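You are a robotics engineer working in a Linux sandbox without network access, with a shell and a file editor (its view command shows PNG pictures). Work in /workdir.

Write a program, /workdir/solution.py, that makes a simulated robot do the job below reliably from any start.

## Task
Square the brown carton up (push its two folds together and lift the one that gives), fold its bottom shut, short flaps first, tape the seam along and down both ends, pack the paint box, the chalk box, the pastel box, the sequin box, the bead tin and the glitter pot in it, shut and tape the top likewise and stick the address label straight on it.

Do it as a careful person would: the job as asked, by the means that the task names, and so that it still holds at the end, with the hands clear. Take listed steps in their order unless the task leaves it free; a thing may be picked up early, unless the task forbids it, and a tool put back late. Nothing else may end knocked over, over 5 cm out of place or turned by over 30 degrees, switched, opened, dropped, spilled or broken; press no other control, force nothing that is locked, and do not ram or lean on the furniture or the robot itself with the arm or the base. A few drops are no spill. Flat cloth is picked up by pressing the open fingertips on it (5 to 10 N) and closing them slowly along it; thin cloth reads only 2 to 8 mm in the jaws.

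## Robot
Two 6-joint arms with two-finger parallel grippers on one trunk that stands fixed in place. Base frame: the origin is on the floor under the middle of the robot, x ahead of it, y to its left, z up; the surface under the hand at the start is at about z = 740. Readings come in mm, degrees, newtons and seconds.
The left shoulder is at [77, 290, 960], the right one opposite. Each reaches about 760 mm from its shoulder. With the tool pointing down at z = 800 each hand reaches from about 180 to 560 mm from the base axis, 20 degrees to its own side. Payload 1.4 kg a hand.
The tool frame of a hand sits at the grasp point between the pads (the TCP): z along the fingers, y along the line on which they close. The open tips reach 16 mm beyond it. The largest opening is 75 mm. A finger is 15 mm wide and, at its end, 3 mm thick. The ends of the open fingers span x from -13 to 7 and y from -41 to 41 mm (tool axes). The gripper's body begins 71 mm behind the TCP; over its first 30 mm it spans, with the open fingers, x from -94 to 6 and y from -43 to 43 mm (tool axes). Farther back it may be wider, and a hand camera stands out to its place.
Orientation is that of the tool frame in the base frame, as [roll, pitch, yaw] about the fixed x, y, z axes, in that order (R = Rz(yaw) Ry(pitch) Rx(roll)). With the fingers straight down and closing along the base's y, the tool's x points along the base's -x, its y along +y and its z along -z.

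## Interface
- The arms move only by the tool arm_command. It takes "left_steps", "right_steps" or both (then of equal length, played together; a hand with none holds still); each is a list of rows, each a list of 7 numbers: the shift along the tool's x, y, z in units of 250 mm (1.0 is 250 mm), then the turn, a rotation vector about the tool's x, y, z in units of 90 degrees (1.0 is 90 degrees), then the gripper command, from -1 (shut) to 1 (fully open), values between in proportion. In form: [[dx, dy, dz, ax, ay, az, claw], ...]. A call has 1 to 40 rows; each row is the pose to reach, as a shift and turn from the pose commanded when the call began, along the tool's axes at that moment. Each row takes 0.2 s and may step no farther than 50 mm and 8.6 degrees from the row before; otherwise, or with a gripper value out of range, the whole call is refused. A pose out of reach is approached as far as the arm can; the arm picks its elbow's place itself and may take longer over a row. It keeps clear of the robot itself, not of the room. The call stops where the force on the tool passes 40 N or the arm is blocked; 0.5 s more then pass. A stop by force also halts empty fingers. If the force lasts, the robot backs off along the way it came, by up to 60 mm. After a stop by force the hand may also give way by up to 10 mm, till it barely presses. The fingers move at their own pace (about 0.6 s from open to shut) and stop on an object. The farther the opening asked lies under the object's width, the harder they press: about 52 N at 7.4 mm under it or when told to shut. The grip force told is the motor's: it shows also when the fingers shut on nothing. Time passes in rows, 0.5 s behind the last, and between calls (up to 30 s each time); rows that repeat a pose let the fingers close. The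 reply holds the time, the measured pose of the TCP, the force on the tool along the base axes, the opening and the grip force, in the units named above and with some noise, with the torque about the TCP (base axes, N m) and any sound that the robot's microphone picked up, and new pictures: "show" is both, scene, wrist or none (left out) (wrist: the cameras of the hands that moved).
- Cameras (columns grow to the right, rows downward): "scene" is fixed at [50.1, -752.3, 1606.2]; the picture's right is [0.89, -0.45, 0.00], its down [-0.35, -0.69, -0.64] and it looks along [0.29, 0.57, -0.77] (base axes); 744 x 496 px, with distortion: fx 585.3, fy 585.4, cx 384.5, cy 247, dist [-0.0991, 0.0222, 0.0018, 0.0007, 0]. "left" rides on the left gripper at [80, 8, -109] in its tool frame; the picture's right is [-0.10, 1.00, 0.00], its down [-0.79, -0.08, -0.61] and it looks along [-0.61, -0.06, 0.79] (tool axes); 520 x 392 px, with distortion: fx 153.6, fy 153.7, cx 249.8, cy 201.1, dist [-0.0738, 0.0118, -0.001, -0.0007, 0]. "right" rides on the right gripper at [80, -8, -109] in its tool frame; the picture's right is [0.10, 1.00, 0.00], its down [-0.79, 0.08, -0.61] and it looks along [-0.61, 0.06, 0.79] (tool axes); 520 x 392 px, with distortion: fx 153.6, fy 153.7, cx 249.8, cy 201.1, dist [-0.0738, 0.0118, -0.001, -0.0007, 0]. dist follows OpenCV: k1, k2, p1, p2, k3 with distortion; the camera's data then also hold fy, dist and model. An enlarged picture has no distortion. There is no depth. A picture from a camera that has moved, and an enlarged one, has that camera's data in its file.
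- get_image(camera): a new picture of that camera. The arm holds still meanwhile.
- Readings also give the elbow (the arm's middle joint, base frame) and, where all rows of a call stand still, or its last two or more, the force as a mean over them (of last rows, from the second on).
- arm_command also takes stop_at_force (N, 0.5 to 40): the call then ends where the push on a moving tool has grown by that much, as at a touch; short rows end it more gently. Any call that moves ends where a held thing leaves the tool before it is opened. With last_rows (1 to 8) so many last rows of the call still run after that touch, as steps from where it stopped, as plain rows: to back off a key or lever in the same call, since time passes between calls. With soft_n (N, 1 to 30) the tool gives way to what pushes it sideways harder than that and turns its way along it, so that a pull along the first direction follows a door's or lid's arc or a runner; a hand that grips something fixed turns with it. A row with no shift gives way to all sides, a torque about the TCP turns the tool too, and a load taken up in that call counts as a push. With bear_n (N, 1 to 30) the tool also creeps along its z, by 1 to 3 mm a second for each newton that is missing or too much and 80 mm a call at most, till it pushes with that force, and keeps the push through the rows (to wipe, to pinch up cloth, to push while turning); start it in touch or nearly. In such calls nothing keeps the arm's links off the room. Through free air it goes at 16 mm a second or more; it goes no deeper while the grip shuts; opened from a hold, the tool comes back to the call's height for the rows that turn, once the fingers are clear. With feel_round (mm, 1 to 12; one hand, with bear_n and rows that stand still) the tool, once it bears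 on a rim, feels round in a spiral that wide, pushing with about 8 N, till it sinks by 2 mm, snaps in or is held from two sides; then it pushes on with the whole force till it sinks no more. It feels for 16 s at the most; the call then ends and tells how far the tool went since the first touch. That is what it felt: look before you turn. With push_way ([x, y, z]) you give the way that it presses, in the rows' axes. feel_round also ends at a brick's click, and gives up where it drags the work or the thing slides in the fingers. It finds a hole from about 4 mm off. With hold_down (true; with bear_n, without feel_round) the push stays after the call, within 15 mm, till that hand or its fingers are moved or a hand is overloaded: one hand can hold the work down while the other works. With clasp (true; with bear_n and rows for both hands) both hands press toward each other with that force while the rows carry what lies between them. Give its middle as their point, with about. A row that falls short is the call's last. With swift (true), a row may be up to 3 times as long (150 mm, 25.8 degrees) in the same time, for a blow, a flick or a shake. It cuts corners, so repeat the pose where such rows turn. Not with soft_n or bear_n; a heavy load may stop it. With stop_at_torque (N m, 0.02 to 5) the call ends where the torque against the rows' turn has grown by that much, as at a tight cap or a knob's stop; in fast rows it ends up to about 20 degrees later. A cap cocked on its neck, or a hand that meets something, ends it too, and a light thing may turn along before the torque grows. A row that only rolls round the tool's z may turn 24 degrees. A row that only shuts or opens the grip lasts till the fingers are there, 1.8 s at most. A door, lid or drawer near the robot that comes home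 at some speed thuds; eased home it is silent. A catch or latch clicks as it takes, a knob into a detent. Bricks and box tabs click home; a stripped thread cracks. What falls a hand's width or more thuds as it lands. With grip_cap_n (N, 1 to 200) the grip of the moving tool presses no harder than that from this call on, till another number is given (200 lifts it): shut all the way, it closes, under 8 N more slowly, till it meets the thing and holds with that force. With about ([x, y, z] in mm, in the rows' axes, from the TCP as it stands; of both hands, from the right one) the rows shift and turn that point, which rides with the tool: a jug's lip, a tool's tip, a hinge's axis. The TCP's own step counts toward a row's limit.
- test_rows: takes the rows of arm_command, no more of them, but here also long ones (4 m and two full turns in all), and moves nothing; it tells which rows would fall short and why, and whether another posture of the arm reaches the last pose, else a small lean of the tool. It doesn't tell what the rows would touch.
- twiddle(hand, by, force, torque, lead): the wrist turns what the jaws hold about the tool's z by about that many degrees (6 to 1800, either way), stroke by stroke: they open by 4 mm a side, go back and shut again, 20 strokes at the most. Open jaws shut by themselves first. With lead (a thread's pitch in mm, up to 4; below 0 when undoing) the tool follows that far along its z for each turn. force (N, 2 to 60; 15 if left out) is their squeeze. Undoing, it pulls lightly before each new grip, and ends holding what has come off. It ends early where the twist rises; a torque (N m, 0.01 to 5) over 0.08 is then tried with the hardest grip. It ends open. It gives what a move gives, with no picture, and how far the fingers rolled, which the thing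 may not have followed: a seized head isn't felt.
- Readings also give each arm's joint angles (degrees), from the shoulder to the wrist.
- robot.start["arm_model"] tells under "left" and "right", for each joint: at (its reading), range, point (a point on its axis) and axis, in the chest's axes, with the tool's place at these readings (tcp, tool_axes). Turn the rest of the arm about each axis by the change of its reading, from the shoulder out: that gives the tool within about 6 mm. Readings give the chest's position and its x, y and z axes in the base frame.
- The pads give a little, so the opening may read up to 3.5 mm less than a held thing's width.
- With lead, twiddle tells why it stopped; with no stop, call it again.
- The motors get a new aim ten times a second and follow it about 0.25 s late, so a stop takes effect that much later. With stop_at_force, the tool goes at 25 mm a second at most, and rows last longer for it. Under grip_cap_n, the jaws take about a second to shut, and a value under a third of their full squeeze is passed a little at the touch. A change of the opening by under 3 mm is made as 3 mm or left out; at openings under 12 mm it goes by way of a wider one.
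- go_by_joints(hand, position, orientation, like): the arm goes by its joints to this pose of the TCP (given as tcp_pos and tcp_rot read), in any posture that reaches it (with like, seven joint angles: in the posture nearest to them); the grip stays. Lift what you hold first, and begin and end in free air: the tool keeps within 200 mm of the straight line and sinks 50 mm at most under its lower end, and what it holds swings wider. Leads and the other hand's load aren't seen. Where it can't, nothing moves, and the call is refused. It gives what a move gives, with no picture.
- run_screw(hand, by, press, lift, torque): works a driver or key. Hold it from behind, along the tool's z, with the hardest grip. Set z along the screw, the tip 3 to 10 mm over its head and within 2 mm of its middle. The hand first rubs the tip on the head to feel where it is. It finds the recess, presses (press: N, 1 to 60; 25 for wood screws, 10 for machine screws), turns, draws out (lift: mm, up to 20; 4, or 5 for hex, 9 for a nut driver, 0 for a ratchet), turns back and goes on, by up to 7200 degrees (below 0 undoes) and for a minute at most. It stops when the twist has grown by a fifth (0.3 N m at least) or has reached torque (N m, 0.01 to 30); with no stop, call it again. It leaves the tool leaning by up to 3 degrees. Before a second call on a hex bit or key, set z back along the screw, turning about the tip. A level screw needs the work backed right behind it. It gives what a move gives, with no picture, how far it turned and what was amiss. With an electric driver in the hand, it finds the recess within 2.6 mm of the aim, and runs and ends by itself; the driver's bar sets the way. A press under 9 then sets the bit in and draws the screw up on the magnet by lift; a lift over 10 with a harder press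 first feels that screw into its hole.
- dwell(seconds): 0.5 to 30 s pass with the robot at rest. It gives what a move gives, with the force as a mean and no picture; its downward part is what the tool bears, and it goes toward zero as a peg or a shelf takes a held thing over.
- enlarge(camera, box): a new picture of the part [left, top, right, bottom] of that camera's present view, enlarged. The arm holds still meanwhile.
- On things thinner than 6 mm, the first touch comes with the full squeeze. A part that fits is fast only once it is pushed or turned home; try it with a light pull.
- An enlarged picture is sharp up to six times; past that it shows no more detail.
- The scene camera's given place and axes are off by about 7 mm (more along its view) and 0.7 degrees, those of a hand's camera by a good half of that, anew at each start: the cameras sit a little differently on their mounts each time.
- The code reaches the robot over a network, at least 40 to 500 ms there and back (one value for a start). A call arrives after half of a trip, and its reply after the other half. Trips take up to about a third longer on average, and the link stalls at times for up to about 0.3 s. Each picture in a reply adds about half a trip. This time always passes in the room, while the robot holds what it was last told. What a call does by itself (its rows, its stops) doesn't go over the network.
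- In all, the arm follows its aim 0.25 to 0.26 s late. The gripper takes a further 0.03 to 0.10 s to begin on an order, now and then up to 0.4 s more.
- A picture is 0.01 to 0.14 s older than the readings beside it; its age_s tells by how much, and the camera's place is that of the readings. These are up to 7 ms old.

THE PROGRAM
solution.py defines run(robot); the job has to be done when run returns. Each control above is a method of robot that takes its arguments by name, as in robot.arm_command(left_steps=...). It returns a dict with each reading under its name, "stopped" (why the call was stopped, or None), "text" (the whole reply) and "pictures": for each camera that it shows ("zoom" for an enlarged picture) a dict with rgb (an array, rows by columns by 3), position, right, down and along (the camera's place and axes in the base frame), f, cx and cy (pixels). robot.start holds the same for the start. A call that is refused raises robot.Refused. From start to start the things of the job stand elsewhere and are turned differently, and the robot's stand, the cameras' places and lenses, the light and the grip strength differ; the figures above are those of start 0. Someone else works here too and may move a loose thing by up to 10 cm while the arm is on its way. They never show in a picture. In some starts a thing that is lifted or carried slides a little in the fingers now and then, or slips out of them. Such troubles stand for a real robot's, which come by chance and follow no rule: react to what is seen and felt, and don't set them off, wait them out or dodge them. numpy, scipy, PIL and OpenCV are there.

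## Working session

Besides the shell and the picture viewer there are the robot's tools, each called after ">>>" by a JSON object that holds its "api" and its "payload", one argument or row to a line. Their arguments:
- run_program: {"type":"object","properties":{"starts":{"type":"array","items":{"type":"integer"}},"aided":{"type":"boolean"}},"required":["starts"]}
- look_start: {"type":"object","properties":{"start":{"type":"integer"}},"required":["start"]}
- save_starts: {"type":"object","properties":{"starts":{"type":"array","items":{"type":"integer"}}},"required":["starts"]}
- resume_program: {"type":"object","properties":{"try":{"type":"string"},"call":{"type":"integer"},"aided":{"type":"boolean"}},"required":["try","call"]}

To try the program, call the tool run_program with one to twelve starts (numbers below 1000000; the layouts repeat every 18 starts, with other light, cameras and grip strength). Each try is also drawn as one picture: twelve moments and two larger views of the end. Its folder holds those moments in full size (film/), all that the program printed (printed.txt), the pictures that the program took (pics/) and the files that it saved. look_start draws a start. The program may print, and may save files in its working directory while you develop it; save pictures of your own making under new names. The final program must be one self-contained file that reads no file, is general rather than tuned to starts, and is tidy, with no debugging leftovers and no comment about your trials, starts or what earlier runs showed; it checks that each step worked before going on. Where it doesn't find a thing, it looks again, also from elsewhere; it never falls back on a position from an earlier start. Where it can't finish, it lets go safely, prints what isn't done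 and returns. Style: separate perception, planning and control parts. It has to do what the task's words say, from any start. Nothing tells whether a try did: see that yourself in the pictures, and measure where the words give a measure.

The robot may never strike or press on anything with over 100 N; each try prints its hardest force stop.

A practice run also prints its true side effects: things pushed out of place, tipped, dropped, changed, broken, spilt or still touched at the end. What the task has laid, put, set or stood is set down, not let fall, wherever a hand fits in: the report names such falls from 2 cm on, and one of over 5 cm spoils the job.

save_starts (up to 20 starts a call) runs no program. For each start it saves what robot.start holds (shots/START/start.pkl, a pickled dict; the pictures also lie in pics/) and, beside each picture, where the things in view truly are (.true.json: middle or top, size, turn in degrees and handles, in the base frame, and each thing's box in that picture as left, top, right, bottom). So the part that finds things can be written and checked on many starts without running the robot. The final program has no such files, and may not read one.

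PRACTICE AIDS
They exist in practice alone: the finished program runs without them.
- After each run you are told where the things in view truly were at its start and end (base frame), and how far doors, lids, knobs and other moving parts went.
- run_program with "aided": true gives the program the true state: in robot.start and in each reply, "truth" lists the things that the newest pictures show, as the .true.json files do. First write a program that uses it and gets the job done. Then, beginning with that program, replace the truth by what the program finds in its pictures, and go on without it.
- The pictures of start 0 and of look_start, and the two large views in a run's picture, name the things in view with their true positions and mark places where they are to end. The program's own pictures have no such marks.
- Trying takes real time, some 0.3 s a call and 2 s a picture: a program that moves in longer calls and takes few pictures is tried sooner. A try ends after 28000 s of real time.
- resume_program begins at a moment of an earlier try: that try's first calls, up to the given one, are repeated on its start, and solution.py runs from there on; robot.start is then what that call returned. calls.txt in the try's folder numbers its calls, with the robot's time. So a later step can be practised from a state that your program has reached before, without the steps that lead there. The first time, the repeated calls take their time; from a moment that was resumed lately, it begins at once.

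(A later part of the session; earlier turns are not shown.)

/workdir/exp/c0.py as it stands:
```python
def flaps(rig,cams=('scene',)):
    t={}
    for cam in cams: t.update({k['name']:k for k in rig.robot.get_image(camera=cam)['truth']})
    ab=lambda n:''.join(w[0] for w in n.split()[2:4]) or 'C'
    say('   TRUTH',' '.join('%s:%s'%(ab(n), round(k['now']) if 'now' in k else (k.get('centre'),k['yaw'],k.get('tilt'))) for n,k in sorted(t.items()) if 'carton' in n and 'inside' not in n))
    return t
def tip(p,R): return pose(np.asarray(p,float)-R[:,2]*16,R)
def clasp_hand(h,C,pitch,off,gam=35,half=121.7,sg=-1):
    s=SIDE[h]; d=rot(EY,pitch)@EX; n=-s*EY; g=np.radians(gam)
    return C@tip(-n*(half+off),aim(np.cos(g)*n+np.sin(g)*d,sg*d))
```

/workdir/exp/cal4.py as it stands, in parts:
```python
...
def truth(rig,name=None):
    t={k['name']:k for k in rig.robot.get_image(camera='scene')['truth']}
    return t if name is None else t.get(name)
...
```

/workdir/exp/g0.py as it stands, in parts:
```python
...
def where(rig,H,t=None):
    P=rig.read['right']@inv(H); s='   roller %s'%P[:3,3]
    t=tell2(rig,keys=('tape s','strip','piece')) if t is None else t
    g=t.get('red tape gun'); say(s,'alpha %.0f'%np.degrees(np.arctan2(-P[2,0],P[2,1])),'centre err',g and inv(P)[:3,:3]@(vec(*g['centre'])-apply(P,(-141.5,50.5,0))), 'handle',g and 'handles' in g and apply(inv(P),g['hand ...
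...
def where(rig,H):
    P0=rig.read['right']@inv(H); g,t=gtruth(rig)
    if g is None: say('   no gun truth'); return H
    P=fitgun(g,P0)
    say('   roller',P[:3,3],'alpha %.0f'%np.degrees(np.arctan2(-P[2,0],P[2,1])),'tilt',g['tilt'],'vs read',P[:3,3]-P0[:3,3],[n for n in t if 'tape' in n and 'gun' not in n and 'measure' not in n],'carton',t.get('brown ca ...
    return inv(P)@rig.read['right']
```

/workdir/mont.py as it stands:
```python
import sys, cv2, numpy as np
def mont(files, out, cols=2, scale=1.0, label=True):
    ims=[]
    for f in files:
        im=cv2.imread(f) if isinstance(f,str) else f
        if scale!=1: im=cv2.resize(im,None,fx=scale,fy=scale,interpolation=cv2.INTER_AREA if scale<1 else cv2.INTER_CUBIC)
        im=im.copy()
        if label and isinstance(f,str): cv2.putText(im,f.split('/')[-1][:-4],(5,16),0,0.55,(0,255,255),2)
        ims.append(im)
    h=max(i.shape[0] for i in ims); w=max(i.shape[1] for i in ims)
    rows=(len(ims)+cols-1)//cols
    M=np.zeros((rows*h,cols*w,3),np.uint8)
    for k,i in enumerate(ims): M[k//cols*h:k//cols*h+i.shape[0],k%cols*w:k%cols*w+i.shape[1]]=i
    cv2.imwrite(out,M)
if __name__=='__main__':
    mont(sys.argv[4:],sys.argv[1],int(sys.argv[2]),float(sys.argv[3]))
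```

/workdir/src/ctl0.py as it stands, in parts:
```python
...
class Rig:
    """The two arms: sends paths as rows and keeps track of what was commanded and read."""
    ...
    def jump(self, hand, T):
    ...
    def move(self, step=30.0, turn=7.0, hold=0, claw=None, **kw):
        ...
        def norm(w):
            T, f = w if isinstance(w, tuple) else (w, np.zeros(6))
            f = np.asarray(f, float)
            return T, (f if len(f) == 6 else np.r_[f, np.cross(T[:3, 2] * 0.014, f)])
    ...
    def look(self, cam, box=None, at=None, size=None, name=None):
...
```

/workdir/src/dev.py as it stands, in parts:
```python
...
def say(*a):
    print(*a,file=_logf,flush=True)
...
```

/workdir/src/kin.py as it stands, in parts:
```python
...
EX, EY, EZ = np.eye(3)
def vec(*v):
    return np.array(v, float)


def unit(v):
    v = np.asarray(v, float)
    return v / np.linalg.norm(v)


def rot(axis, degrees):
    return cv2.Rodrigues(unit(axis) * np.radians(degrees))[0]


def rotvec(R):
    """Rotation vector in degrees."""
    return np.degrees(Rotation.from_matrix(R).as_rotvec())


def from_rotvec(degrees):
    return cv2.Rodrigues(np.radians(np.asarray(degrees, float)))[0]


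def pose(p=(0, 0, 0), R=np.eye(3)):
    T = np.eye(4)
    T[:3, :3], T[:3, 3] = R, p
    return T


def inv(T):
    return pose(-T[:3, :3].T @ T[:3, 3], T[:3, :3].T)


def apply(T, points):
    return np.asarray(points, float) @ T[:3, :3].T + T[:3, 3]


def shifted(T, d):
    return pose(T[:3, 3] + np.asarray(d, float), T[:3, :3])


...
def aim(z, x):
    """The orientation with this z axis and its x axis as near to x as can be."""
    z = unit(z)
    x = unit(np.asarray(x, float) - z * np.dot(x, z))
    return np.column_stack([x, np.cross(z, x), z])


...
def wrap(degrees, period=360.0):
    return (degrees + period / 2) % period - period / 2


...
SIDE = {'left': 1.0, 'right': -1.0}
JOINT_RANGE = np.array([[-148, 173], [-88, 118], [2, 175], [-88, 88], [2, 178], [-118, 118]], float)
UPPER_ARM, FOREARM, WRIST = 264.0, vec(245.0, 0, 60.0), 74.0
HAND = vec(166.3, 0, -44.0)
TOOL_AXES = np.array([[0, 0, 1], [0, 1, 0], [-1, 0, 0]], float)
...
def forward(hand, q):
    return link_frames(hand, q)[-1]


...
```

```bash
cd /workdir && cat >> exp/c0.py <<'EOF'
def nat(C,hd,pitch,roll=0):
    return C[:3,:3]@rot(EZ,hd)@rot(EY,pitch)@rot(EX,roll)@TOOL_AXES
EOF
cat > exp/e12.py <<'EOF'
def experiment(robot):
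    rig=Rig(robot)
    C=pose((403,-77,740),rot(EZ,-15))
    R=lambda z:tip(apply(C,(20,-108,z)),nat(C,60,60))
    def L(th,r=55,off=7):
        t=np.radians(th); d=vec(-np.cos(t),0,-np.sin(t)); n=vec(-np.sin(t),0,np.cos(t))
        return tip(apply(C,vec(-50.5,0,170)+d*r+n*off),nat(C,-35,np.interp(th,[0,60,90,140],[55,30,20,8]),90))
    rig.jump('right',R(220)); rig.jump('left',L(0,off=40))
    rig.move(right=R(180),left=L(0,off=20),claw=-1,step=15)
    rig.move(right=(R(171),-EZ*9),step=5,hold=1); flaps(rig)
    for top,wait in ((45,0),(90,0),(90,30),(115,0),(140,0)):
        rig.move(left=[L(t) for t in range(0,top+1,5)],step=10,hold=1); flaps(rig,('scene','left'))
        if top in(140,): rig.look('left',at=apply(C,(-50,0,120)),size=400); rig.look('scene',at=apply(C,(-50,0,80)),size=500)
        if wait: robot.dwell(seconds=wait)
        rig.move(left=[L(t) for t in range(top,-1,-10)]+[L(0,off=20)],step=15); flaps(rig,('scene','left'))
        robot.dwell(seconds=10); flaps(rig,('scene','left'))
EOF
./b exp/g0.py exp/c0.py exp/e12.py
```

```text
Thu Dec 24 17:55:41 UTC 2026
```

>>> {"api": "resume_program", "payload": {
  "try": "009_start4",
  "call": 51,
  "aided": true
}}

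```text
start 4: the program ran to its end; ended at 222 s after 53 calls; force stops 0; side effects: none; picture: runs/025_start4/film.png
truly, at the start (base frame, mm): brown carton middle [441.0, -61.0, 742.0], turned -110.0 degrees; paint box middle [465.0, 187.0, 754.0], turned 158.0 degrees; brown carton inside top [400.0, -45.0, 828.0], turned -110.0 degrees; chalk box middle [345.0, 187.0, 751.0], turned -102.0 degrees; pastel box middle [447.0, 299.0, 750.0], turned -51.0 degrees; sequin box middle [589.0, 113.0, 752.0], turned 129.0 degrees; bead tin middle [569.0, 216.0, 752.0], turned -116.0 degrees; glitter pot middle [677.0, 190.0, 756.0], turned 167.0 degrees; address label middle [681.0, -525.0, 815.0], turned -95.0 degrees; wooden gift tray middle [350.0, 480.0, 755.0], turned -90.0 degrees; round tape measure middle [394.0, 658.0, 752.0], turned 90.0 degrees; brown carton back bottom flap middle [294.0, -187.0, 752.0], turned to 0.0 degrees (shut 90.0, open 0.0); ribbon roll middle [220.0, 658.0, 753.0], turned 90.0 degrees; needle case middle [451.0, 658.0, 763.0], turned 90.0 degrees; brown carton right bottom flap middle [285.0, -221.0, 745.0], turned to -0.0 degrees (shut 90.0, open 0.0); brown carton back wall middle [382.0, -220.0, 752.0], turned to 178.0 degrees (shut 90.0, open 0.0)
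truly, at the end (base frame, mm): brown carton middle [413.0, -76.0, 742.0], turned -105.0 degrees; paint box middle [477.0, 213.0, 754.0], turned 146.0 degrees; brown carton inside top [370.0, -65.0, 828.0], turned -105.0 degrees; chalk box middle [345.0, 187.0, 751.0], turned -102.0 degrees; pastel box middle [448.0, 300.0, 750.0], turned -50.0 degrees; bead tin middle [569.0, 216.0, 752.0], turned -116.0 degrees; address label middle [681.0, -525.0, 815.0], turned -95.0 degrees; brown carton back wall middle [381.0, -197.0, 861.0], turned to 137.3 degrees (shut 90.0, open 0.0); brown carton back bottom flap middle [290.0, -173.0, 860.0], turned to 1.6 degrees (shut 90.0, open 0.0); brown carton back top flap middle [471.0, -221.0, 861.0], turned to 0.0 degrees (shut 90.0, open 0.0); brown carton right wall middle [366.0, -254.0, 800.0], turned to 42.7 degrees (shut 90.0, open 0.0); brown carton right bottom flap middle [279.0, -231.0, 800.0], turned to -0.3 degrees (shut 90.0, open 0.0); brown carton left bottom flap middle [341.0, 4.0, 803.0], turned to 0.2 degrees (shut 90.0, open 0.0); brown carton right top flap middle [452.0, -277.0, 800.0], turned to 0.1 degrees (shut 90.0, open 0.0); brown carton left wall middle [428.0, -20.0, 803.0], turned to 42.7 degrees (shut 90.0, open 0.0); brown carton front bottom flap middle [322.0, -52.0, 742.0], turned to 0.7 degrees (shut 90.0, open 0.0)
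truly, parts that move: brown carton back bottom flap turns from 90 (shut) to 0 (open) degrees: 0 at the start, 0 to 1.8 on the way, 1.6 at the end; brown carton right bottom flap turns from 90 (shut) to 0 (open) degrees: -0 at the start, -0.3 to -0 on the way, -0.3 at the end; brown carton back wall turns from 90 (shut) to 0 (open) degrees: 178 at the start, 93.4 to 178 on the way, 137.3 at the end; brown carton right wall turns from 90 (shut) to 0 (open) degrees: 86.6 at the start, 38.9 to 86.6 on the way, 42.7 at the end; brown carton right top flap turns from 90 (shut) to 0 (open) degrees: 0.1 at the start, 0.1 to 0.1 on the way, 0.1 at the end; brown carton left wall turns from 90 (shut) to 0 (open) degrees: 86.6 at the start, 38.9 to 86.6 on the way, 42.7 at the end; brown carton left top flap turns from 90 (shut) to 0 (open) degrees: 1.2 at the start, 1 to 1.2 on the way, 1 at the end; brown carton left bottom flap turns from 90 (shut) to 0 (open) degrees: 0.3 at the start, 0.2 to 0.3 on the way, 0.2 at the end
```

```bash
cd /workdir && ./show 2 1
```

```text
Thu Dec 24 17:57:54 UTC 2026
move 3 l [295. -43. 947.] err [-0.  0.  4.] 0d F [1.1 0.  1.2] o 0.0 
move 3 r [ 388. -192.  936.] err [-0.  0.  3.] 0d F [ 1.4 -0.7  1.3] o 0.0 
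move 4 r [ 378. -207.  918.] err [-10. -15.  -7.] 4d F [-1.5 -2.7  8.5] o 0.0 
   TRUTH C:([383.0, -88.0, 742.0], -97.0, 0) bb:0 bt:0 bw:111 lb:0 lw:69 rb:0 rt:0 rw:69
move 6 l [304. -51. 898.] err [ 1. -8. 13.] 3d F [-0.6 -0.2  1.8] o 0.0 
   TRUTH C:([390.0, -77.0, 742.0], -100.0, 0) bb:2 bt:0 bw:124 fb:1 ft:1 lb:0 lt:1 lw:56 rb:0 rt:0 rw:56
move 9 l [295. -42. 938.] err [-1.  1. -5.] 1d F [-0.3  0.  -1.3] o 0.0 
   TRUTH C:([390.0, -76.0, 742.0], -100.0, 0) bb:2 bt:0 bw:123 fb:1 lb:0 lt:1 lw:57 rb:0 rt:0 rw:57
   TRUTH C:([390.0, -76.0, 742.0], -100.0, 0) bb:2 bt:0 bw:123 fb:1 ft:1 lb:0 lw:57 rb:0 rt:0 rw:57
move 15 l [337. -51. 864.] err [-1. -0.  4.] 1d F [-0.6  0.4  0.4] o 0.0 
   TRUTH C:([399.0, -73.0, 742.0], -103.0, 0) bb:2 bt:0 bw:139 fb:1 lb:0 lw:41 rb:0 rt:0 rw:41
move 18 l [294. -40. 939.] err [-1.  2. -4.] 1d F [-0.6  0.7 -2.6] o 0.0 
   TRUTH C:([398.0, -73.0, 742.0], -103.0, 0) bb:2 bt:0 bw:134 fb:1 lb:0 lw:46 rb:0 rt:0 rw:46
   TRUTH C:([398.0, -73.0, 742.0], -103.0, 0) bb:2 bt:0 bw:134 fb:1 lb:0 lw:46 rb:0 rt:0 rw:46
move 24 l [338. -50. 864.] err [0. 0. 4.] 0d F [-0.5  0.2  0.7] o 0.0 
   TRUTH C:([400.0, -72.0, 742.0], -103.0, 0) bb:2 bt:0 bw:139 fb:1 lb:0 lw:41 rb:0 rt:0 rw:41
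move 28 l [295. -41. 938.] err [-0.  1. -5.] 1d F [ 0.1  1.2 -2.1] o 0.0 
   TRUTH C:([399.0, -72.0, 742.0], -103.0, 0) bb:2 bt:0 bw:135 fb:1 lb:0 lw:45 rb:0 rt:0 rw:45
   TRUTH C:([399.0, -72.0, 742.0], -103.0, 0) bb:2 bt:0 bw:135 fb:1 lb:0 lw:45 rb:0 rt:0 rw:45
move 34 l [359. -57. 864.] err [-2. -1.  3.] 0d F [-0.2  1.4  0.9] o 0.0 
   TRUTH C:([403.0, -73.0, 742.0], -104.0, 0) bb:2 bt:0 bw:141 fb:1 lb:0 lt:1 lw:39 rb:0 rt:0 rw:39
move 37 l [294. -41. 939.] err [-1.  2. -4.] 1d F [-2.2  3.6 -1.7] o 0.0 
   TRUTH C:([403.0, -72.0, 742.0], -103.0, 0) bb:2 bt:0 bw:137 fb:1 ft:1 lb:0 lw:43 rb:0 rt:0 rw:43
   TRUTH C:([403.0, -72.0, 742.0], -103.0, 0) bb:2 bt:0 bw:137 fb:1 lb:0 lw:43 rb:0 rt:0 rw:43
move 43 l [379. -61. 871.] err [-2.  1. -0.] 1d F [-1.1  0.1  0.5] o 0.0 
   TRUTH C:([413.0, -77.0, 742.0], -105.0, 0) bb:2 bt:0 bw:141 fb:1 lb:0 lt:1 lw:39 rb:0 rt:0 rw:39
move 48 l [295. -42. 938.] err [-0.  1. -5.] 1d F [-0.8  0.1 -2.1] o 0.0 
   TRUTH C:([413.0, -76.0, 742.0], -105.0, 0) bb:2 bt:0 bw:137 fb:1 ft:1 lb:0 lw:43 rb:0 rt:0 rw:43
   TRUTH C:([413.0, -76.0, 742.0], -105.0, 0) bb:2 bt:0 bw:137 fb:1 lb:0 lw:43 rb:0 rt:0 rw:43
```

```bash
cd /workdir
cat > exp/e13.py <<'EOF'
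def poll(rig,n):
    out=[]
    for i in range(n):
        r=rig.robot.get_image(camera='scene'); t={k['name']:k for k in r['truth']}
        w=t.get('brown carton back wall'); out.append((round(r.get('t',0),1),w and w['centre'][2],w and round(w['now'])))
    say('   poll',out)
def experiment(robot):
    rig=Rig(robot); c=None
    for gam,p0,sg,F,claw in [(35,35,-1,6,1),(28,35,-1,6,1),(35,35,-1,6,-1),(24,35,-1,6,-1)]:
        c=truth(rig,'brown carton') or c
        C=pose((*c['centre'][:2],830),rot(EZ,c['yaw']+90)); say('CASE',gam,claw,c['centre'],c['yaw'])
        def both(C,off,f): return {h:(clasp_hand(h,C,p0,off,gam,sg=sg),-SIDE[h]*C[:3,1]*f+EZ*(0.6 if C[2,3]>835 else 0)) for h in SIDE}
        if gam==35 and claw==1:
            for h in SIDE: rig.jump(h,shifted(clasp_hand(h,C,p0,70,gam,sg=sg),(0,0,80)))
        rig.move(**both(C,25,0),step=15,claw=claw); rig.move(**both(C,3,F),step=5,hold=2)
        rig.move(**both(shifted(C,(0,0,40)),3,F),step=20); poll(rig,7)
        rig.move(**both(C,3,F),step=10); rig.move(**both(C,30,0),step=8)
EOF
./b exp/g0.py exp/c0.py exp/e13.py
```

```text
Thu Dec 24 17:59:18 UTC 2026
```

>>> {"api": "resume_program", "payload": {
  "try": "009_start4",
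  "call": 51,
  "aided": true
}}

```text
start 4: the program ran to its end; ended at 127 s after 54 calls; force stops 0; side effects: none; picture: runs/026_start4/film.png
truly, at the start (base frame, mm): brown carton middle [441.0, -61.0, 742.0], turned -110.0 degrees; paint box middle [465.0, 187.0, 754.0], turned 158.0 degrees; brown carton inside top [400.0, -45.0, 828.0], turned -110.0 degrees; chalk box middle [345.0, 187.0, 751.0], turned -102.0 degrees; pastel box middle [447.0, 299.0, 750.0], turned -51.0 degrees; sequin box middle [589.0, 113.0, 752.0], turned 129.0 degrees; bead tin middle [569.0, 216.0, 752.0], turned -116.0 degrees; glitter pot middle [677.0, 190.0, 756.0], turned 167.0 degrees; address label middle [681.0, -525.0, 815.0], turned -95.0 degrees; wooden gift tray middle [350.0, 480.0, 755.0], turned -90.0 degrees; round tape measure middle [394.0, 658.0, 752.0], turned 90.0 degrees; brown carton back bottom flap middle [294.0, -187.0, 752.0], turned to 0.0 degrees (shut 90.0, open 0.0); ribbon roll middle [220.0, 658.0, 753.0], turned 90.0 degrees; needle case middle [451.0, 658.0, 763.0], turned 90.0 degrees; brown carton right bottom flap middle [285.0, -221.0, 745.0], turned to -0.0 degrees (shut 90.0, open 0.0); brown carton back wall middle [382.0, -220.0, 752.0], turned to 178.0 degrees (shut 90.0, open 0.0)
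truly, at the end (base frame, mm): brown carton middle [415.0, -57.0, 742.0], turned -105.0 degrees; paint box middle [478.0, 215.0, 754.0], turned 148.0 degrees; chalk box middle [345.0, 187.0, 751.0], turned -102.0 degrees; pastel box middle [448.0, 300.0, 750.0], turned -49.0 degrees; sequin box middle [589.0, 113.0, 752.0], turned 129.0 degrees; bead tin middle [569.0, 216.0, 752.0], turned -116.0 degrees; glitter pot middle [677.0, 190.0, 756.0], turned 167.0 degrees; address label middle [681.0, -525.0, 815.0], turned -95.0 degrees; brown carton right wall middle [382.0, -180.0, 828.0], turned to 86.6 degrees (shut 90.0, open 0.0); brown carton left wall middle [445.0, 56.0, 829.0], turned to 86.6 degrees (shut 90.0, open 0.0); brown carton right bottom flap middle [295.0, -157.0, 828.0], turned to -0.3 degrees (shut 90.0, open 0.0); brown carton right top flap middle [469.0, -203.0, 828.0], turned to 0.1 degrees (shut 90.0, open 0.0); brown carton left top flap middle [531.0, 32.0, 829.0], turned to 1.2 degrees (shut 90.0, open 0.0); brown carton left bottom flap middle [358.0, 79.0, 829.0], turned to 0.2 degrees (shut 90.0, open 0.0); brown carton back wall middle [412.0, -67.0, 915.0], turned to 93.4 degrees (shut 90.0, open 0.0); brown carton back bottom flap middle [321.0, -43.0, 915.0], turned to 0.1 degrees (shut 90.0, open 0.0)
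truly, parts that move: brown carton back bottom flap turns from 90 (shut) to 0 (open) degrees: 0 at the start, 0 to 0.1 on the way, 0.1 at the end; brown carton right bottom flap turns from 90 (shut) to 0 (open) degrees: -0 at the start, -0.3 to -0 on the way, -0.3 at the end; brown carton back wall turns from 90 (shut) to 0 (open) degrees: 178 at the start, 90 to 178 on the way, 93.4 at the end; brown carton right wall turns from 90 (shut) to 0 (open) degrees: 86.6 at the start, 86.5 to 90 on the way, 86.6 at the end; brown carton right top flap turns from 90 (shut) to 0 (open) degrees: 0.1 at the start, 0.1 to 0.1 on the way, 0.1 at the end; brown carton left wall turns from 90 (shut) to 0 (open) degrees: 86.6 at the start, 86.5 to 90 on the way, 86.6 at the end; brown carton left top flap turns from 90 (shut) to 0 (open) degrees: 1.2 at the start, 1.2 to 1.2 on the way, 1.2 at the end; brown carton left bottom flap turns from 90 (shut) to 0 (open) degrees: 0.3 at the start, 0.2 to 0.3 on the way, 0.2 at the end
```

```bash
cd /workdir && ./show 2 1
```

```text
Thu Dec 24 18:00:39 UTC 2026
CASE 35 1 [403.0, -77.0, 742.0] -105.0
move 4 l [439.  80. 838.] err [2. 1. 3.] 0d F [-0.5  1.1  2.4] o 74.9 
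move 4 r [ 354. -228.  837.] err [-0.  1.  1.] 0d F [-0.5 -2.2  1.8] o 74.9 
move 5 l [431.  58. 839.] err [-0. -0.  4.] 1d F [ 2.8  5.9 -0.3] o 74.9 
move 5 r [ 360. -209.  835.] err [-0. -1. -0.] 0d F [-1.6 -7.7  2.7] o 74.9 
move 6 l [432.  58. 876.] err [ 1. -0.  1.] 1d F [ 4.   5.3 -2.6] o 74.9 
move 6 r [ 362. -209.  876.] err [ 2. -1.  1.] 1d F [-0.3 -7.  -3.5] o 74.9 
   poll [(0, 915.0, 90), (0, 915.0, 90), (0, 915.0, 90), (0, 915.0, 90), (0, 915.0, 90), (0, 915.0, 90), (0, 915.0, 90)]
move 14 l [432.  58. 837.] err [0. 0. 2.] 0d F [-0.4  5.7  1.2] o 74.9 
move 14 r [ 360. -209.  835.] err [ 0. -1.  0.] 0d F [-3.1 -3.5 -5.1] o 74.9 
move 15 l [437.  85. 835.] err [-1.  1. -0.] 0d F [0.7 1.1 1.3] o 74.9 
move 15 r [ 353. -234.  835.] err [ 0.  0. -1.] 0d F [ 0.3  1.5 -3.6] o 74.9 
CASE 28 1 [404.0, -73.0, 742.0] -105.0
move 17 l [440.  84. 837.] err [ 0. -0.  3.] 0d F [-1.4 -0.5  0. ] o 74.9 
move 17 r [ 356. -228.  834.] err [-0. -1. -1.] 0d F [-1.6  2.5 -3.9] o 74.9 
move 18 l [431.  61. 837.] err [-3. -1.  3.] 2d F [1.2 6.  0.8] o 74.6 
move 18 r [ 360. -207.  838.] err [-3. -1.  3.] 1d F [-2.5 -7.7  1.4] o 74.9 
move 19 l [432.  62. 874.] err [-2. -1. -0.] 1d F [ 4.2  6.  -3.2] o 74.9 
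move 19 r [ 362. -206.  874.] err [ 0. -0.  0.] 0d F [ 0.3 -7.1 -5.3] o 74.9 
   poll [(0, 952.0, 90), (0, 952.0, 90), (0, 952.0, 90), (0, 952.0, 90), (0, 952.0, 90), (0, 952.0, 90), (0, 952.0, 90)]
move 27 l [433.  62. 837.] err [-1. -0.  3.] 1d F [-0.8  6.8  1.6] o 74.9 
move 27 r [ 361. -205.  837.] err [-1.  0.  3.] 1d F [-2.8 -7.5  6. ] o 74.9 
move 28 l [441.  87. 835.] err [-0. -2.  1.] 0d F [-4.4 -1.5  2.6] o 74.9 
move 28 r [ 354. -232.  833.] err [-1. -0. -1.] 1d F [-0.8  2.6 -1.7] o 74.9 
CASE 35 -1 [408.0, -70.0, 742.0] -105.0
move 30 l [444.  87. 832.] err [ 1.  1. -3.] 0d F [ 4.7 -0.4 -4.9] o 0.0 
move 30 r [ 359. -224.  835.] err [-1. -1. -0.] 0d F [ 0.8 -1.6  1.8] o 0.0 
move 31 l [434.  65. 835.] err [-2.  0.  0.] 1d F [1.5 6.1 0.2] o 0.0 
move 31 r [ 365. -202.  836.] err [ 0. -1.  1.] 0d F [-1.7 -6.9  1.5] o 0.0 
move 32 l [438.  65. 877.] err [1. 0. 2.] 1d F [ 2.3  5.4 -1.6] o 0.0 
move 32 r [ 368. -202.  876.] err [ 3. -1.  1.] 1d F [-1.5 -6.5 -2.6] o 0.0 
   poll [(0, 915.0, 91), (0, 915.0, 91), (0, 915.0, 91), (0, 915.0, 91), (0, 915.0, 91), (0, 915.0, 91), (0, 915.0, 91)]
move 40 l [436.  65. 837.] err [-0.  0.  2.] 0d F [-2.1  7.9  3.5] o 0.0 
move 40 r [ 364. -201.  835.] err [-1. -0. -0.] 1d F [-1.8 -6.9  1.6] o 0.0 
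move 41 l [442.  89. 835.] err [-2. -2. -1.] 0d F [-1.3 -0.4  0.3] o 0.0 
move 41 r [ 357. -227.  834.] err [-1. -0. -2.] 0d F [ 0.4  1.  -0.6] o 0.0 
CASE 24 -1 [410.0, -63.0, 742.0] -105.0
move 43 l [447.  93. 836.] err [ 0. -2.  2.] 0d F [ 2.4 -0.4 -2.1] o 0.0 
move 43 r [ 363. -219.  835.] err [-0. -1.  1.] 1d F [-0.2 -0.2  1.7] o 0.0 
move 44 l [438.  71. 836.] err [-3. -2.  3.] 1d F [1.3 6.4 0.9] o 0.0 
move 44 r [ 367. -197.  836.] err [-2. -1.  2.] 1d F [-2.5 -7.7  2.9] o 0.0 
move 45 l [438.  71. 871.] err [-3. -2. -2.] 1d F [-0.9  3.7 -3.8] o 0.0 
move 45 r [ 369. -198.  874.] err [ 0. -2.  0.] 1d F [-0.5 -5.9 -4.6] o 0.0 
   poll [(0, 952.0, 92), (0, 952.0, 92), (0, 952.0, 92), (0, 952.0, 92), (0, 952.0, 92), (0, 952.0, 92), (0, 952.0, 92)]
move 53 l [440.  72. 836.] err [-0. -1.  3.] 1d F [0.9 3.8 1.2] o 0.0 
move 53 r [ 369. -196.  836.] err [-0.  0.  2.] 1d F [-1.9 -5.9  4.4] o 0.0 
move 54 l [447.  98. 835.] err [-1. -1.  2.] 0d F [-4.3  0.9  5. ] o 0.0 
move 54 r [ 362. -220.  833.] err [ 0.  2. -1.] 0d F [ 0.1  1.4 -1.6] o 0.0 
```

```bash
cd /workdir
cat > src/vik.py <<'EOF'

def inverse_many(hand, T):
    """Joint angles for a stack of poses (arm pointing at its wrist), and the room left to the joints' ends."""
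    s = SIDE[hand]
    R = T[..., :3, :3] @ TOOL_AXES.T
    w = T[..., :3, 3] - R @ HAND - vec(60, 300 * s, 960)
    azimuth = np.arctan2(w[..., 1], w[..., 0])
    c, n = np.cos(azimuth)[..., None], np.sin(azimuth)[..., None]
    ahead, across = c * R[..., 0, :] + n * R[..., 1, :], c * R[..., 1, :] - n * R[..., 0, :]
    pitch = np.arctan2(-R[..., 2, 0], ahead[..., 0])
    x = np.hypot(w[..., 0], w[..., 1]) - 20 - WRIST * np.cos(pitch)
    z = w[..., 2] + WRIST * np.sin(pitch)
    fore = np.linalg.norm(FOREARM)
    cos_bend = (x * x + z * z - UPPER_ARM ** 2 - fore ** 2) / (2 * UPPER_ARM * fore)
    bend = np.arccos(np.clip(cos_bend, -1, 1))
    q2 = np.arctan2(x, z) - np.arctan2(fore * np.sin(bend), UPPER_ARM + fore * np.cos(bend))
    q3 = bend + np.arctan2(FOREARM[2], FOREARM[0])
    q = np.degrees(np.stack([-s * azimuth, q2, q3, pitch - q2 - q3 + np.pi / 2, np.pi / 2 + s * np.arcsin(np.clip(across[..., 0], -1, 1)),
                             -s * np.arctan2(-across[..., 2], across[..., 1])], -1))
    q[..., 3] = wrap(q[..., 3])
    room = np.minimum(q - JOINT_RANGE[:, 0], JOINT_RANGE[:, 1] - q).min(-1)
    return q, np.where(cos_bend > 1, -20 * (cos_bend - 1) - 5, np.minimum(room, np.degrees(bend) / 2))
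EOF
echo "exec(open('/workdir/src/vik.py').read())" >> tools.py
cat > tmp/k3.py <<'EOF'
from tools import *
exec(open('exp/c0.py').read())
# for each carton place: range of spin angles that both hands can do at all heights
ps=np.arange(-30,181,10); gs=[8,12,16,20,24]
base={h:np.array([[clasp_hand(h,np.eye(4),p,0,g) for g in gs] for p in ps]) for h in SIDE}
for x in (300,350,400,450):
  for y in (-150,-100,-50,0):
    out=[]
    for dy in (-10,0,10):
        yaw=np.degrees(np.arctan2(y,x-60))+dy
        ok=np.ones(len(ps),bool)
        for z in (830,870,915):
            C=pose((x,y,z),rot(EZ,yaw))
            for h in SIDE:
                q,m=inverse_many(h,C@base[h]); ok&=(m>6).any(1)
        out.append('%4.0f:%s'%(yaw,(int(ps[ok].min()),int(ps[ok].max()),int(ok.sum())) if ok.any() else None))
    print(x,y,*out)
EOF
./py tmp/k3.py
```

```text
300 -150  -42:(10, 70, 7)  -32:(0, 100, 11)  -22:(10, 140, 14)
300 -100  -33:(80, 90, 2)  -23:(40, 110, 8)  -13:(30, 140, 12)
300 -50  -22:(100, 110, 2)  -12:(30, 130, 11)   -2:(50, 130, 9)
300 0  -10:(70, 120, 3)    0:(30, 150, 13)   10:(70, 120, 3)
350 -150  -37:(60, 60, 1)  -27:(20, 100, 9)  -17:(20, 120, 11)
350 -100  -29:(80, 80, 1)  -19:(30, 110, 9)   -9:(30, 120, 10)
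350 -50  -20:(60, 100, 5)  -10:(30, 130, 11)    0:(40, 120, 9)
350 0  -10:(50, 80, 4)    0:(30, 140, 12)   10:(50, 80, 4)
400 -150  -34:(50, 50, 1)  -24:(20, 90, 8)  -14:(20, 110, 10)
400 -100  -26:(50, 80, 4)  -16:(30, 110, 9)   -6:(20, 110, 10)
400 -50  -18:(50, 90, 5)   -8:(20, 120, 11)    2:(30, 90, 7)
400 0  -10:(40, 80, 5)    0:(20, 130, 12)   10:(40, 80, 5)
450 -150  -31:(40, 40, 1)  -21:(20, 80, 7)  -11:(10, 100, 10)
450 -100  -24:(40, 70, 4)  -14:(20, 100, 9)   -4:(10, 100, 10)
450 -50  -17:(40, 80, 5)   -7:(20, 110, 10)    3:(20, 80, 7)
450 0  -10:(30, 80, 6)    0:(10, 120, 12)   10:(30, 80, 6)
```

```bash
cd /workdir && cat >> exp/c0.py <<'EOF'
def clasp_path(C,off,f,gam,spin,lift=0.0):
    return {h:(clasp_hand(h,C,spin,off,gam),-SIDE[h]*C[:3,1]*f+EZ*lift) for h in SIDE}
def cat(ws): return {h:[w[h] for w in ws] for h in SIDE}
EOF
cat > exp/e14.py <<'EOF'
def experiment(robot):
    rig=Rig(robot); gam=21; F=6
    c=truth(rig,'brown carton')
    C=pose((*c['centre'][:2],850),rot(EZ,c['yaw']+90))
    for h in SIDE: rig.jump(h,shifted(clasp_hand(h,C,30,60,gam),(0,0,80)))
    rig.move(**clasp_path(C,25,0,gam,30),step=15,claw=1); rig.move(**clasp_path(C,3,F,gam,30),step=5,hold=2)
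    D=lambda z:pose((370,-85,z),rot(EZ,-11))
    rig.move(**cat([clasp_path(shifted(C,(0,0,20)),3,F,gam,30,.6),clasp_path(D(890),3,F,gam,30,.6)]),step=10); flaps(rig)
    for a in (0,30,60):
        ws=[]
        for s in range(a,a+31,5):
            r=np.radians(s); ws.append(clasp_path(D(740+20+110*np.cos(r)+135.5*np.sin(r)),3,F,gam,30+s,.6))
        rig.move(**cat(ws),step=10); flaps(rig)
    rig.move(**clasp_path(D(873),3,F,gam,120),step=5,hold=1); flaps(rig)
    rig.move(**clasp_path(D(873),40,0,gam,120),step=8); flaps(rig)
    rig.look('scene',at=vec(370,-85,870),size=600)
EOF
./b exp/g0.py exp/c0.py exp/e14.py
```

```text
   !! margin right 0.029155453122598374 [-10.2  47.  152.  -88.   29.9  99.9]
   !! margin right 0.7999898092350008 [-11.2  46.8 152.2 -87.2  28.9  99.1]
   !! margin right 0.40197871063617185 [-10.7  46.9 152.1 -87.6  29.4  99.5]
   !! margin right 0.029155453122598374 [-10.2  47.  152.  -88.   29.9  99.9]
   !! margin right 0.029155453122598374 [-10.2  47.  152.  -88.   29.9  99.9]
   !! margin right 0.029155453122598374 [-10.2  47.  152.  -88.   29.9  99.9]
move 5 l [473.  57. 853.] err [-11. -15.   0.] 3d F [0 0 0] o 75.0 ['']
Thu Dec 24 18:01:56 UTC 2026
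```

>>> {"api": "resume_program", "payload": {
  "try": "009_start4",
  "call": 51,
  "aided": true
}}

```text
start 4: the program ran to its end; ended at 106 s after 18 calls; force stops 0; side effects: order carton back top is still touched; picture: runs/027_start4/film.png
truly, at the start (base frame, mm): brown carton middle [441.0, -61.0, 742.0], turned -110.0 degrees; paint box middle [465.0, 187.0, 754.0], turned 158.0 degrees; brown carton inside top [400.0, -45.0, 828.0], turned -110.0 degrees; chalk box middle [345.0, 187.0, 751.0], turned -102.0 degrees; pastel box middle [447.0, 299.0, 750.0], turned -51.0 degrees; sequin box middle [589.0, 113.0, 752.0], turned 129.0 degrees; bead tin middle [569.0, 216.0, 752.0], turned -116.0 degrees; glitter pot middle [677.0, 190.0, 756.0], turned 167.0 degrees; address label middle [681.0, -525.0, 815.0], turned -95.0 degrees; wooden gift tray middle [350.0, 480.0, 755.0], turned -90.0 degrees; round tape measure middle [394.0, 658.0, 752.0], turned 90.0 degrees; brown carton back bottom flap middle [294.0, -187.0, 752.0], turned to 0.0 degrees (shut 90.0, open 0.0); ribbon roll middle [220.0, 658.0, 753.0], turned 90.0 degrees; needle case middle [451.0, 658.0, 763.0], turned 90.0 degrees; brown carton right bottom flap middle [285.0, -221.0, 745.0], turned to -0.0 degrees (shut 90.0, open 0.0); brown carton back wall middle [382.0, -220.0, 752.0], turned to 178.0 degrees (shut 90.0, open 0.0)
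truly, at the end (base frame, mm): brown carton middle [313.0, -8.0, 742.0], turned -93.0 degrees; paint box middle [477.0, 213.0, 754.0], turned 146.0 degrees; brown carton inside top [269.0, -5.0, 829.0], turned -93.0 degrees; chalk box middle [345.0, 187.0, 751.0], turned -102.0 degrees; pastel box middle [448.0, 300.0, 750.0], turned -50.0 degrees; sequin box middle [589.0, 113.0, 752.0], turned 129.0 degrees; bead tin middle [569.0, 216.0, 752.0], turned -116.0 degrees; glitter pot middle [677.0, 190.0, 756.0], turned 167.0 degrees; address label middle [681.0, -525.0, 815.0], turned -95.0 degrees; brown carton left top flap middle [406.0, 44.0, 801.0], turned to 0.8 degrees (shut 90.0, open 0.0); brown carton right top flap middle [392.0, -199.0, 797.0], turned to -1.2 degrees (shut 90.0, open 0.0); brown carton right wall middle [302.0, -193.0, 798.0], turned to 41.1 degrees (shut 90.0, open 0.0); brown carton back top flap middle [399.0, -141.0, 855.0], turned to 2.6 degrees (shut 90.0, open 0.0); brown carton left wall middle [316.0, 49.0, 801.0], turned to 41.1 degrees (shut 90.0, open 0.0); brown carton back wall middle [305.0, -135.0, 857.0], turned to 138.9 degrees (shut 90.0, open 0.0); brown carton right bottom flap middle [212.0, -187.0, 798.0], turned to -0.3 degrees (shut 90.0, open 0.0)
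truly, parts that move: brown carton back bottom flap turns from 90 (shut) to 0 (open) degrees: 0 at the start, 0 to 0.2 on the way, 0.2 at the end; brown carton right bottom flap turns from 90 (shut) to 0 (open) degrees: -0 at the start, -0.3 to -0 on the way, -0.3 at the end; brown carton back wall turns from 90 (shut) to 0 (open) degrees: 178 at the start, 90.3 to 178 on the way, 138.9 at the end; brown carton right wall turns from 90 (shut) to 0 (open) degrees: 86.6 at the start, 41.1 to 89.7 on the way, 41.1 at the end; brown carton right top flap turns from 90 (shut) to 0 (open) degrees: 0.1 at the start, -1.2 to 0.2 on the way, -1.2 at the end; brown carton left wall turns from 90 (shut) to 0 (open) degrees: 86.6 at the start, 41.1 to 89.7 on the way, 41.1 at the end; brown carton left top flap turns from 90 (shut) to 0 (open) degrees: 1.2 at the start, 0.8 to 1.3 on the way, 0.8 at the end; brown carton left bottom flap turns from 90 (shut) to 0 (open) degrees: 0.3 at the start, 0.2 to 0.3 on the way, 0.2 at the end
```

```bash
cd /workdir && ./show 2 1
```

```text
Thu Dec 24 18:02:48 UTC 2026
move 4 l [441.  81. 855.] err [1. 1. 2.] 1d F [-0.5  1.3  1.3] o 74.9 
move 4 r [ 356. -231.  855.] err [-0.  0.  2.] 0d F [-2.2 -1.8  3. ] o 74.9 
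move 5 l [431.  57. 856.] err [-3. -2.  3.] 1d F [1.1 6.5 1.1] o 74.9 
move 5 r [ 360. -212.  855.] err [-2. -1.  2.] 1d F [-2.5 -7.6  2.3] o 74.9 
move 6 l [391.  53. 890.] err [-1.  0. -3.] 1d F [-0.4  6.1 -0.5] o 74.9 
move 6 r [ 337. -219.  893.] err [-1.  2. -0.] 1d F [ 1.2 -4.3 -3.5] o 74.9 
   TRUTH C:([373.0, -81.0, 777.0], -101.0, 1) bb:0 bt:0 bw:91 lb:0 lt:1 lw:89 rb:0 rt:0 rw:89
move 8 l [387.  46. 928.] err [-7. -6.  0.] 1d F [-1.8  0.3 -0.6] o 74.9 
move 8 r [ 339. -215.  929.] err [-2.  6.  1.] 1d F [ 2.8 -5.3 -2.9] o 74.9 
   TRUTH C:([348.0, -70.0, 775.0], -96.0, 16) bt:0 bw:109 lb:0 lt:1 lw:71 rb:0 rt:0 rw:71
move 10 l [390.  44. 945.] err [-7. -8.  7.] 2d F [-5.9 -0.9  0.6] o 74.9 
move 10 r [ 342. -216.  944.] err [-2.  6.  6.] 2d F [-0.7  1.   0.9] o 74.9 
   TRUTH C:([340.0, -50.0, 742.0], -101.0, 0) bb:0 bt:0 bw:100 lb:0 lt:1 lw:80 rb:0 rt:0 rw:80
move 12 l [397.  42. 913.] err [-2. -9. 12.] 3d F [-1.  -0.4  3.5] o 74.6 
move 12 r [ 359. -222.  928.] err [13.  0. 27.] 7d F [-2.9  0.8 10.4] o 74.2 
   TRUTH C:([340.0, -50.0, 745.0], -101.0, 4) bt:8 bw:103 lb:0 lt:1 lw:77 rb:0 rt:0 rw:77
move 14 l [402.  44. 896.] err [ 2. -8. 18.] 4d F [-0.3  1.4  2.7] o 74.9 
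move 14 r [ 365. -225.  927.] err [18. -2. 49.] 10d F [-7.2 -3.3 20.3] o 73.6 
   TRUTH C:([340.0, -50.0, 750.0], -101.0, 6) bt:7 bw:103 lb:0 lt:1 lw:77 rb:0 rt:0 rw:77
move 16 l [407.  86. 881.] err [-0. -2.  3.] 0d F [-1.4 -1.5  0.7] o 74.9 
move 16 r [ 340. -259.  887.] err [ 1. -0.  9.] 3d F [-1.6 -0.6  3.4] o 74.9 
   TRUTH C:([314.0, -8.0, 742.0], -94.0, 0) bt:3 bw:138 ft:1 lt:1 lw:42 rt:-1 rw:42
```

```bash
cd /workdir && cat > exp/e14.py <<'EOF'
def experiment(robot):
    global say
    rig=Rig(robot); gam=21; F=6; s0=say; say=lambda *a:None
    c=truth(rig,'brown carton')
    C=pose((*c['centre'][:2],850),rot(EZ,c['yaw']+90))
    for h in SIDE: rig.jump(h,shifted(clasp_hand(h,C,30,60,gam),(0,0,80)))
    rig.move(**clasp_path(C,25,0,gam,30),step=15,claw=1); rig.move(**clasp_path(C,3,F,gam,30),step=5,hold=2)
    D=lambda z:pose((370,-85,z),rot(EZ,-11))
    def rep(s,Cc):
        t={}
        for cam in('scene','left','right'): t.update({k['name']:k for k in robot.get_image(camera=cam)['truth']})
        F=Cc@pose(R=rot(EY,s)); o=[]
        for h in SIDE:
            w=t.get('brown carton %s wall'%h); o+=[h[0],w and apply(inv(F),w['centre']).round(),'tip',apply(inv(F)@rig.read[h],(0,0,16)).round(),'rot',(inv(F)[:3,:3]@rotvec(rig.read[h][:3,:3]@rig.aimed[h][:3,:3].T)).round(),'F',rig.force[h][1]]
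        k=t.get('brown carton',{}); s0(s,*o,k.get('tilt'),k.get('yaw'),t.get('brown carton left wall',{}).get('now'))
    rep(0,C)
    rig.move(**cat([clasp_path(shifted(C,(0,0,20)),3,F,gam,30,.6),clasp_path(D(920),3,F,gam,30,.6)]),step=10); rep(0,D(920))
    for s in range(3,31,3):
        rig.move(**clasp_path(D(920),3,F,gam,30+s,.6),turn=1.5); rep(s,D(920))
        if s in (3,9,15):
            for h in SIDE: rig.look(h,at=rig.read[h][:3,3],size=200)
EOF
./b exp/g0.py exp/c0.py exp/e14.py
```

```text
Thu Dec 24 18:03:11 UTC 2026
```

>>> {"api": "resume_program", "payload": {
  "try": "009_start4",
  "call": 51,
  "aided": true
}}

```text
start 4: the program ran to its end; ended at 114 s after 58 calls; force stops 0; side effects: order carton right is still touched; order carton left is still touched; picture: runs/028_start4/film.png
truly, at the start (base frame, mm): brown carton middle [441.0, -61.0, 742.0], turned -110.0 degrees; paint box middle [465.0, 187.0, 754.0], turned 158.0 degrees; brown carton inside top [400.0, -45.0, 828.0], turned -110.0 degrees; chalk box middle [345.0, 187.0, 751.0], turned -102.0 degrees; pastel box middle [447.0, 299.0, 750.0], turned -51.0 degrees; sequin box middle [589.0, 113.0, 752.0], turned 129.0 degrees; bead tin middle [569.0, 216.0, 752.0], turned -116.0 degrees; glitter pot middle [677.0, 190.0, 756.0], turned 167.0 degrees; address label middle [681.0, -525.0, 815.0], turned -95.0 degrees; wooden gift tray middle [350.0, 480.0, 755.0], turned -90.0 degrees; round tape measure middle [394.0, 658.0, 752.0], turned 90.0 degrees; brown carton back bottom flap middle [294.0, -187.0, 752.0], turned to 0.0 degrees (shut 90.0, open 0.0); ribbon roll middle [220.0, 658.0, 753.0], turned 90.0 degrees; needle case middle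 [451.0, 658.0, 763.0], turned 90.0 degrees; brown carton right bottom flap middle [285.0, -221.0, 745.0], turned to -0.0 degrees (shut 90.0, open 0.0); brown carton back wall middle [382.0, -220.0, 752.0], turned to 178.0 degrees (shut 90.0, open 0.0)
truly, at the end (base frame, mm): paint box middle [477.0, 213.0, 754.0], turned 146.0 degrees; chalk box middle [345.0, 187.0, 751.0], turned -102.0 degrees; glitter pot middle [677.0, 190.0, 756.0], turned 167.0 degrees; address label middle [681.0, -525.0, 815.0], turned -95.0 degrees; brown carton right wall middle [335.0, -191.0, 892.0], turned to 69.3 degrees (shut 90.0, open 0.0); brown carton right top flap middle [424.0, -197.0, 892.0], turned to 0.1 degrees (shut 90.0, open 0.0); brown carton left wall middle [351.0, 43.0, 828.0], turned to 69.3 degrees (shut 90.0, open 0.0); brown carton left top flap middle [441.0, 36.0, 828.0], turned to 1.1 degrees (shut 90.0, open 0.0); brown carton right bottom flap middle [245.0, -185.0, 892.0], turned to -0.3 degrees (shut 90.0, open 0.0); brown carton back wall middle [343.0, -81.0, 947.0], turned to 110.7 degrees (shut 90.0, open 0.0); brown carton back top flap middle [436.0, -87.0, 947.0], turned to 0.0 degrees (shut 90.0, open 0.0); brown carton left bottom flap middle [262.0, 50.0, 828.0], turned to 0.2 degrees (shut 90.0, open 0.0); brown carton back bottom flap middle [249.0, -74.0, 947.0], turned to 0.1 degrees (shut 90.0, open 0.0); brown carton front top flap middle [437.0, -73.0, 775.0], turned to 1.2 degrees (shut 90.0, open 0.0); brown carton front bottom flap middle [250.0, -60.0, 774.0], turned to 0.6 degrees (shut 90.0, open 0.0); red tape gun middle [446.0, -473.0, 769.0], turned 23.0 degrees
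truly, parts that move: brown carton back bottom flap turns from 90 (shut) to 0 (open) degrees: 0 at the start, 0 to 0.1 on the way, 0.1 at the end; brown carton right bottom flap turns from 90 (shut) to 0 (open) degrees: -0 at the start, -0.3 to -0 on the way, -0.3 at the end; brown carton back wall turns from 90 (shut) to 0 (open) degrees: 178 at the start, 90 to 178 on the way, 110.7 at the end; brown carton right wall turns from 90 (shut) to 0 (open) degrees: 86.6 at the start, 69.3 to 90 on the way, 69.3 at the end; brown carton right top flap turns from 90 (shut) to 0 (open) degrees: 0.1 at the start, 0.1 to 0.1 on the way, 0.1 at the end; brown carton left wall turns from 90 (shut) to 0 (open) degrees: 86.6 at the start, 69.3 to 90 on the way, 69.3 at the end; brown carton left top flap turns from 90 (shut) to 0 (open) degrees: 1.2 at the start, 1.1 to 1.2 on the way, 1.1 at the end; brown carton left bottom flap turns from 90 (shut) to 0 (open) degrees: 0.3 at the start, 0.2 to 0.3 on the way, 0.2 at the end
```

```bash
cd /workdir && ./show 2 0.8
```

```text
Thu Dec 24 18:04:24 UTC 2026
0 l [  3. 124. -21.] tip [ -2. 122.   1.] rot [-0.  0. -1.] F 5.4 r [   2. -121.  -21.] tip [  -1. -126.    2.] rot [ 0. -0.  0.] F -7.46 0 -105.0 89.7
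0 l [  4. 124. -26.] tip [ -1. 124.  -3.] rot [-0.  1. -1.] F 2.7 r [   1. -119.  -24.] tip [  -2. -124.   -1.] rot [0. 0. 1.] F -4.3 1 -102.0 90.0
3 l [  3. 125. -26.] tip [ -2. 124.  -4.] rot [-0. -0. -1.] F 6.0 r [   1. -119.  -23.] tip [  -2. -124.   -0.] rot [ 0. -0.  0.] F -3.7 3 -101.0 89.3
6 l [  2. 125. -25.] tip [ -3. 124.  -3.] rot [-0.  0. -0.] F 7.1 r [   2. -119.  -21.] tip [  -1. -124.    0.] rot [0. 0. 1.] F -4.4 6 -101.0 89.0
9 l [  3. 125. -24.] tip [ -2. 124.  -2.] rot [ 0.  0. -0.] F 5.0 r [   2. -119.  -21.] tip [  -0. -124.    0.] rot [ 0. -0.  0.] F -8.6 9 -101.0 89.4
12 l [  3. 125. -25.] tip [ -1. 124.  -4.] rot [-0. -0. -0.] F 4.7 r [   0. -119.  -21.] tip [  -2. -124.   -0.] rot [ 0. -0.  0.] F -3.3 12 -102.0 89.5
15 l [  2. 125. -23.] tip [ -2. 124.  -3.] rot [-0. -0. -0.] F 5.2 r [  -0. -119.  -20.] tip [  -2. -124.    1.] rot [ 0. -0.  1.] F -3.5 15 -101.0 89.3
18 l [  3. 125. -23.] tip [ -1. 124.  -3.] rot [ 0. -0. -0.] F 5.2 r [   0. -119.  -19.] tip [  -1. -124.    1.] rot [ 0. -0.  0.] F -3.5 18 -101.0 89.3
21 l [  3. 124. -22.] tip [ -1. 124.  -2.] rot [ 0. -0. -0.] F 6.0 r [   0. -119.  -18.] tip [  -1. -124.    1.] rot [ 0. -0.  0.] F -3.6 21 -101.0 89.4
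24 l [  3. 124. -22.] tip [ -1. 124.  -3.] rot [-0. -0. -0.] F 5.2 r [   0. -120.  -19.] tip [  -1. -124.    1.] rot [ 0. -0.  0.] F -5.3 24 -101.0 89.5
27 l [   4.  118. -100.] tip [ -5. 119.  -2.] rot [ 0. -0. -2.] F 0.4 r [   1. -114.  -27.] tip [  -3. -122.    1.] rot [ 0. -0.  1.] F -0.7 None None 74.1
30 l [   9.  122. -101.] tip [ -7. 116.  -1.] rot [ 0. -1. -2.] F 0.7 r [   2. -111.  -31.] tip [  -3. -120.   -0.] rot [0. 0. 1.] F -5.9 None None 69.3
```

```bash
cd /workdir
cat >> exp/c0.py <<'EOF'
def roll_hand(h,C,spin,off,fw=0.22,dn=0.22,half=121.7):
    s=SIDE[h]; n=-s*EY; z=vec(fw,-s*np.sqrt(1-fw*fw-dn*dn),-dn)
    R=from_rotvec(np.degrees(np.arcsin(np.hypot(fw,dn)))*unit(np.cross(n,z)))@aim(n,rot(EY,spin)@-EX)
    return C@tip(-n*(half+off),R)
def roll_path(C,off,f,spin,lift=0.0,**k):
    return {h:(roll_hand(h,C,spin,off,**k),-SIDE[h]*C[:3,1]*f+EZ*lift) for h in SIDE}
def brief(rig,s,F):
    t={}
    for cam in('scene','left','right'): t.update({k['name']:k for k in rig.robot.get_image(camera=cam)['truth']})
    o=[]
    for h in SIDE:
        w=t.get('brown carton %s wall'%h); o+=[h[0],w and apply(inv(F),w['centre']).round(),'tip',apply(inv(F)@rig.read[h],(0,0,16)).round(),'F',rig.force[h][1]]
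    k=t.get('brown carton',{}); print(s,*o,k.get('tilt'),k.get('yaw'),t.get('brown carton left wall',{}).get('now'),file=_logf,flush=True)
EOF
cat > exp/e14.py <<'EOF'
def experiment(robot):
    global say
    rig=Rig(robot); F=6; s0=say; say=lambda *a:s0(*a) if '!!' in a[0] or 'STOP' in a[0] else None
    c=truth(rig,'brown carton'); a0=-35
    C=pose((*c['centre'][:2],830),rot(EZ,c['yaw']+90))
    for h in SIDE: rig.jump(h,shifted(roll_hand(h,C,a0,60),(0,0,80)))
    rig.move(**roll_path(C,25,0,a0),step=15,claw=-1); rig.move(**roll_path(C,2,F,a0),step=5,hold=2)
    D=lambda z:pose((370,-85,z),rot(EZ,-11))
    brief(rig,0,C)
    rig.move(**cat([roll_path(shifted(C,(0,0,20)),2,F,a0,.6),roll_path(D(915),2,F,a0,.6)]),step=10); brief(rig,0,D(915))
    for s in range(15,91,15):
        rig.move(**cat([roll_path(D(915),2,F,a0+k,.6) for k in (s-10,s-5,s)]),turn=4); brief(rig,s,D(915)@pose(R=rot(EY,s)))
    rig.move(**roll_path(D(873),2,F,a0+90),step=5,hold=1); brief(rig,90,D(873))
    rig.move(**roll_path(D(873),40,0,a0+90),step=8); brief(rig,90,D(873))
    rig.look('scene',at=vec(370,-85,870),size=600)
EOF
./b exp/g0.py exp/c0.py exp/e14.py
```

```text
   !! margin left -7.025169112776155 [  2.7  71.6  31.5  95.   13.4 -55.1]
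   !! margin left 0.9582367295189442 [  3.4  69.   39.5  87.   13.2 -52.4]
0 l None tip [ -8. 104.   6.] F 0 r None tip [  -5. -117.    4.] F 0 0 -110.0 None
jump margin left [510.2972066529586, 126.11842816630997, 916.5705088896651] -5.690340006804263
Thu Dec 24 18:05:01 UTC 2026
```

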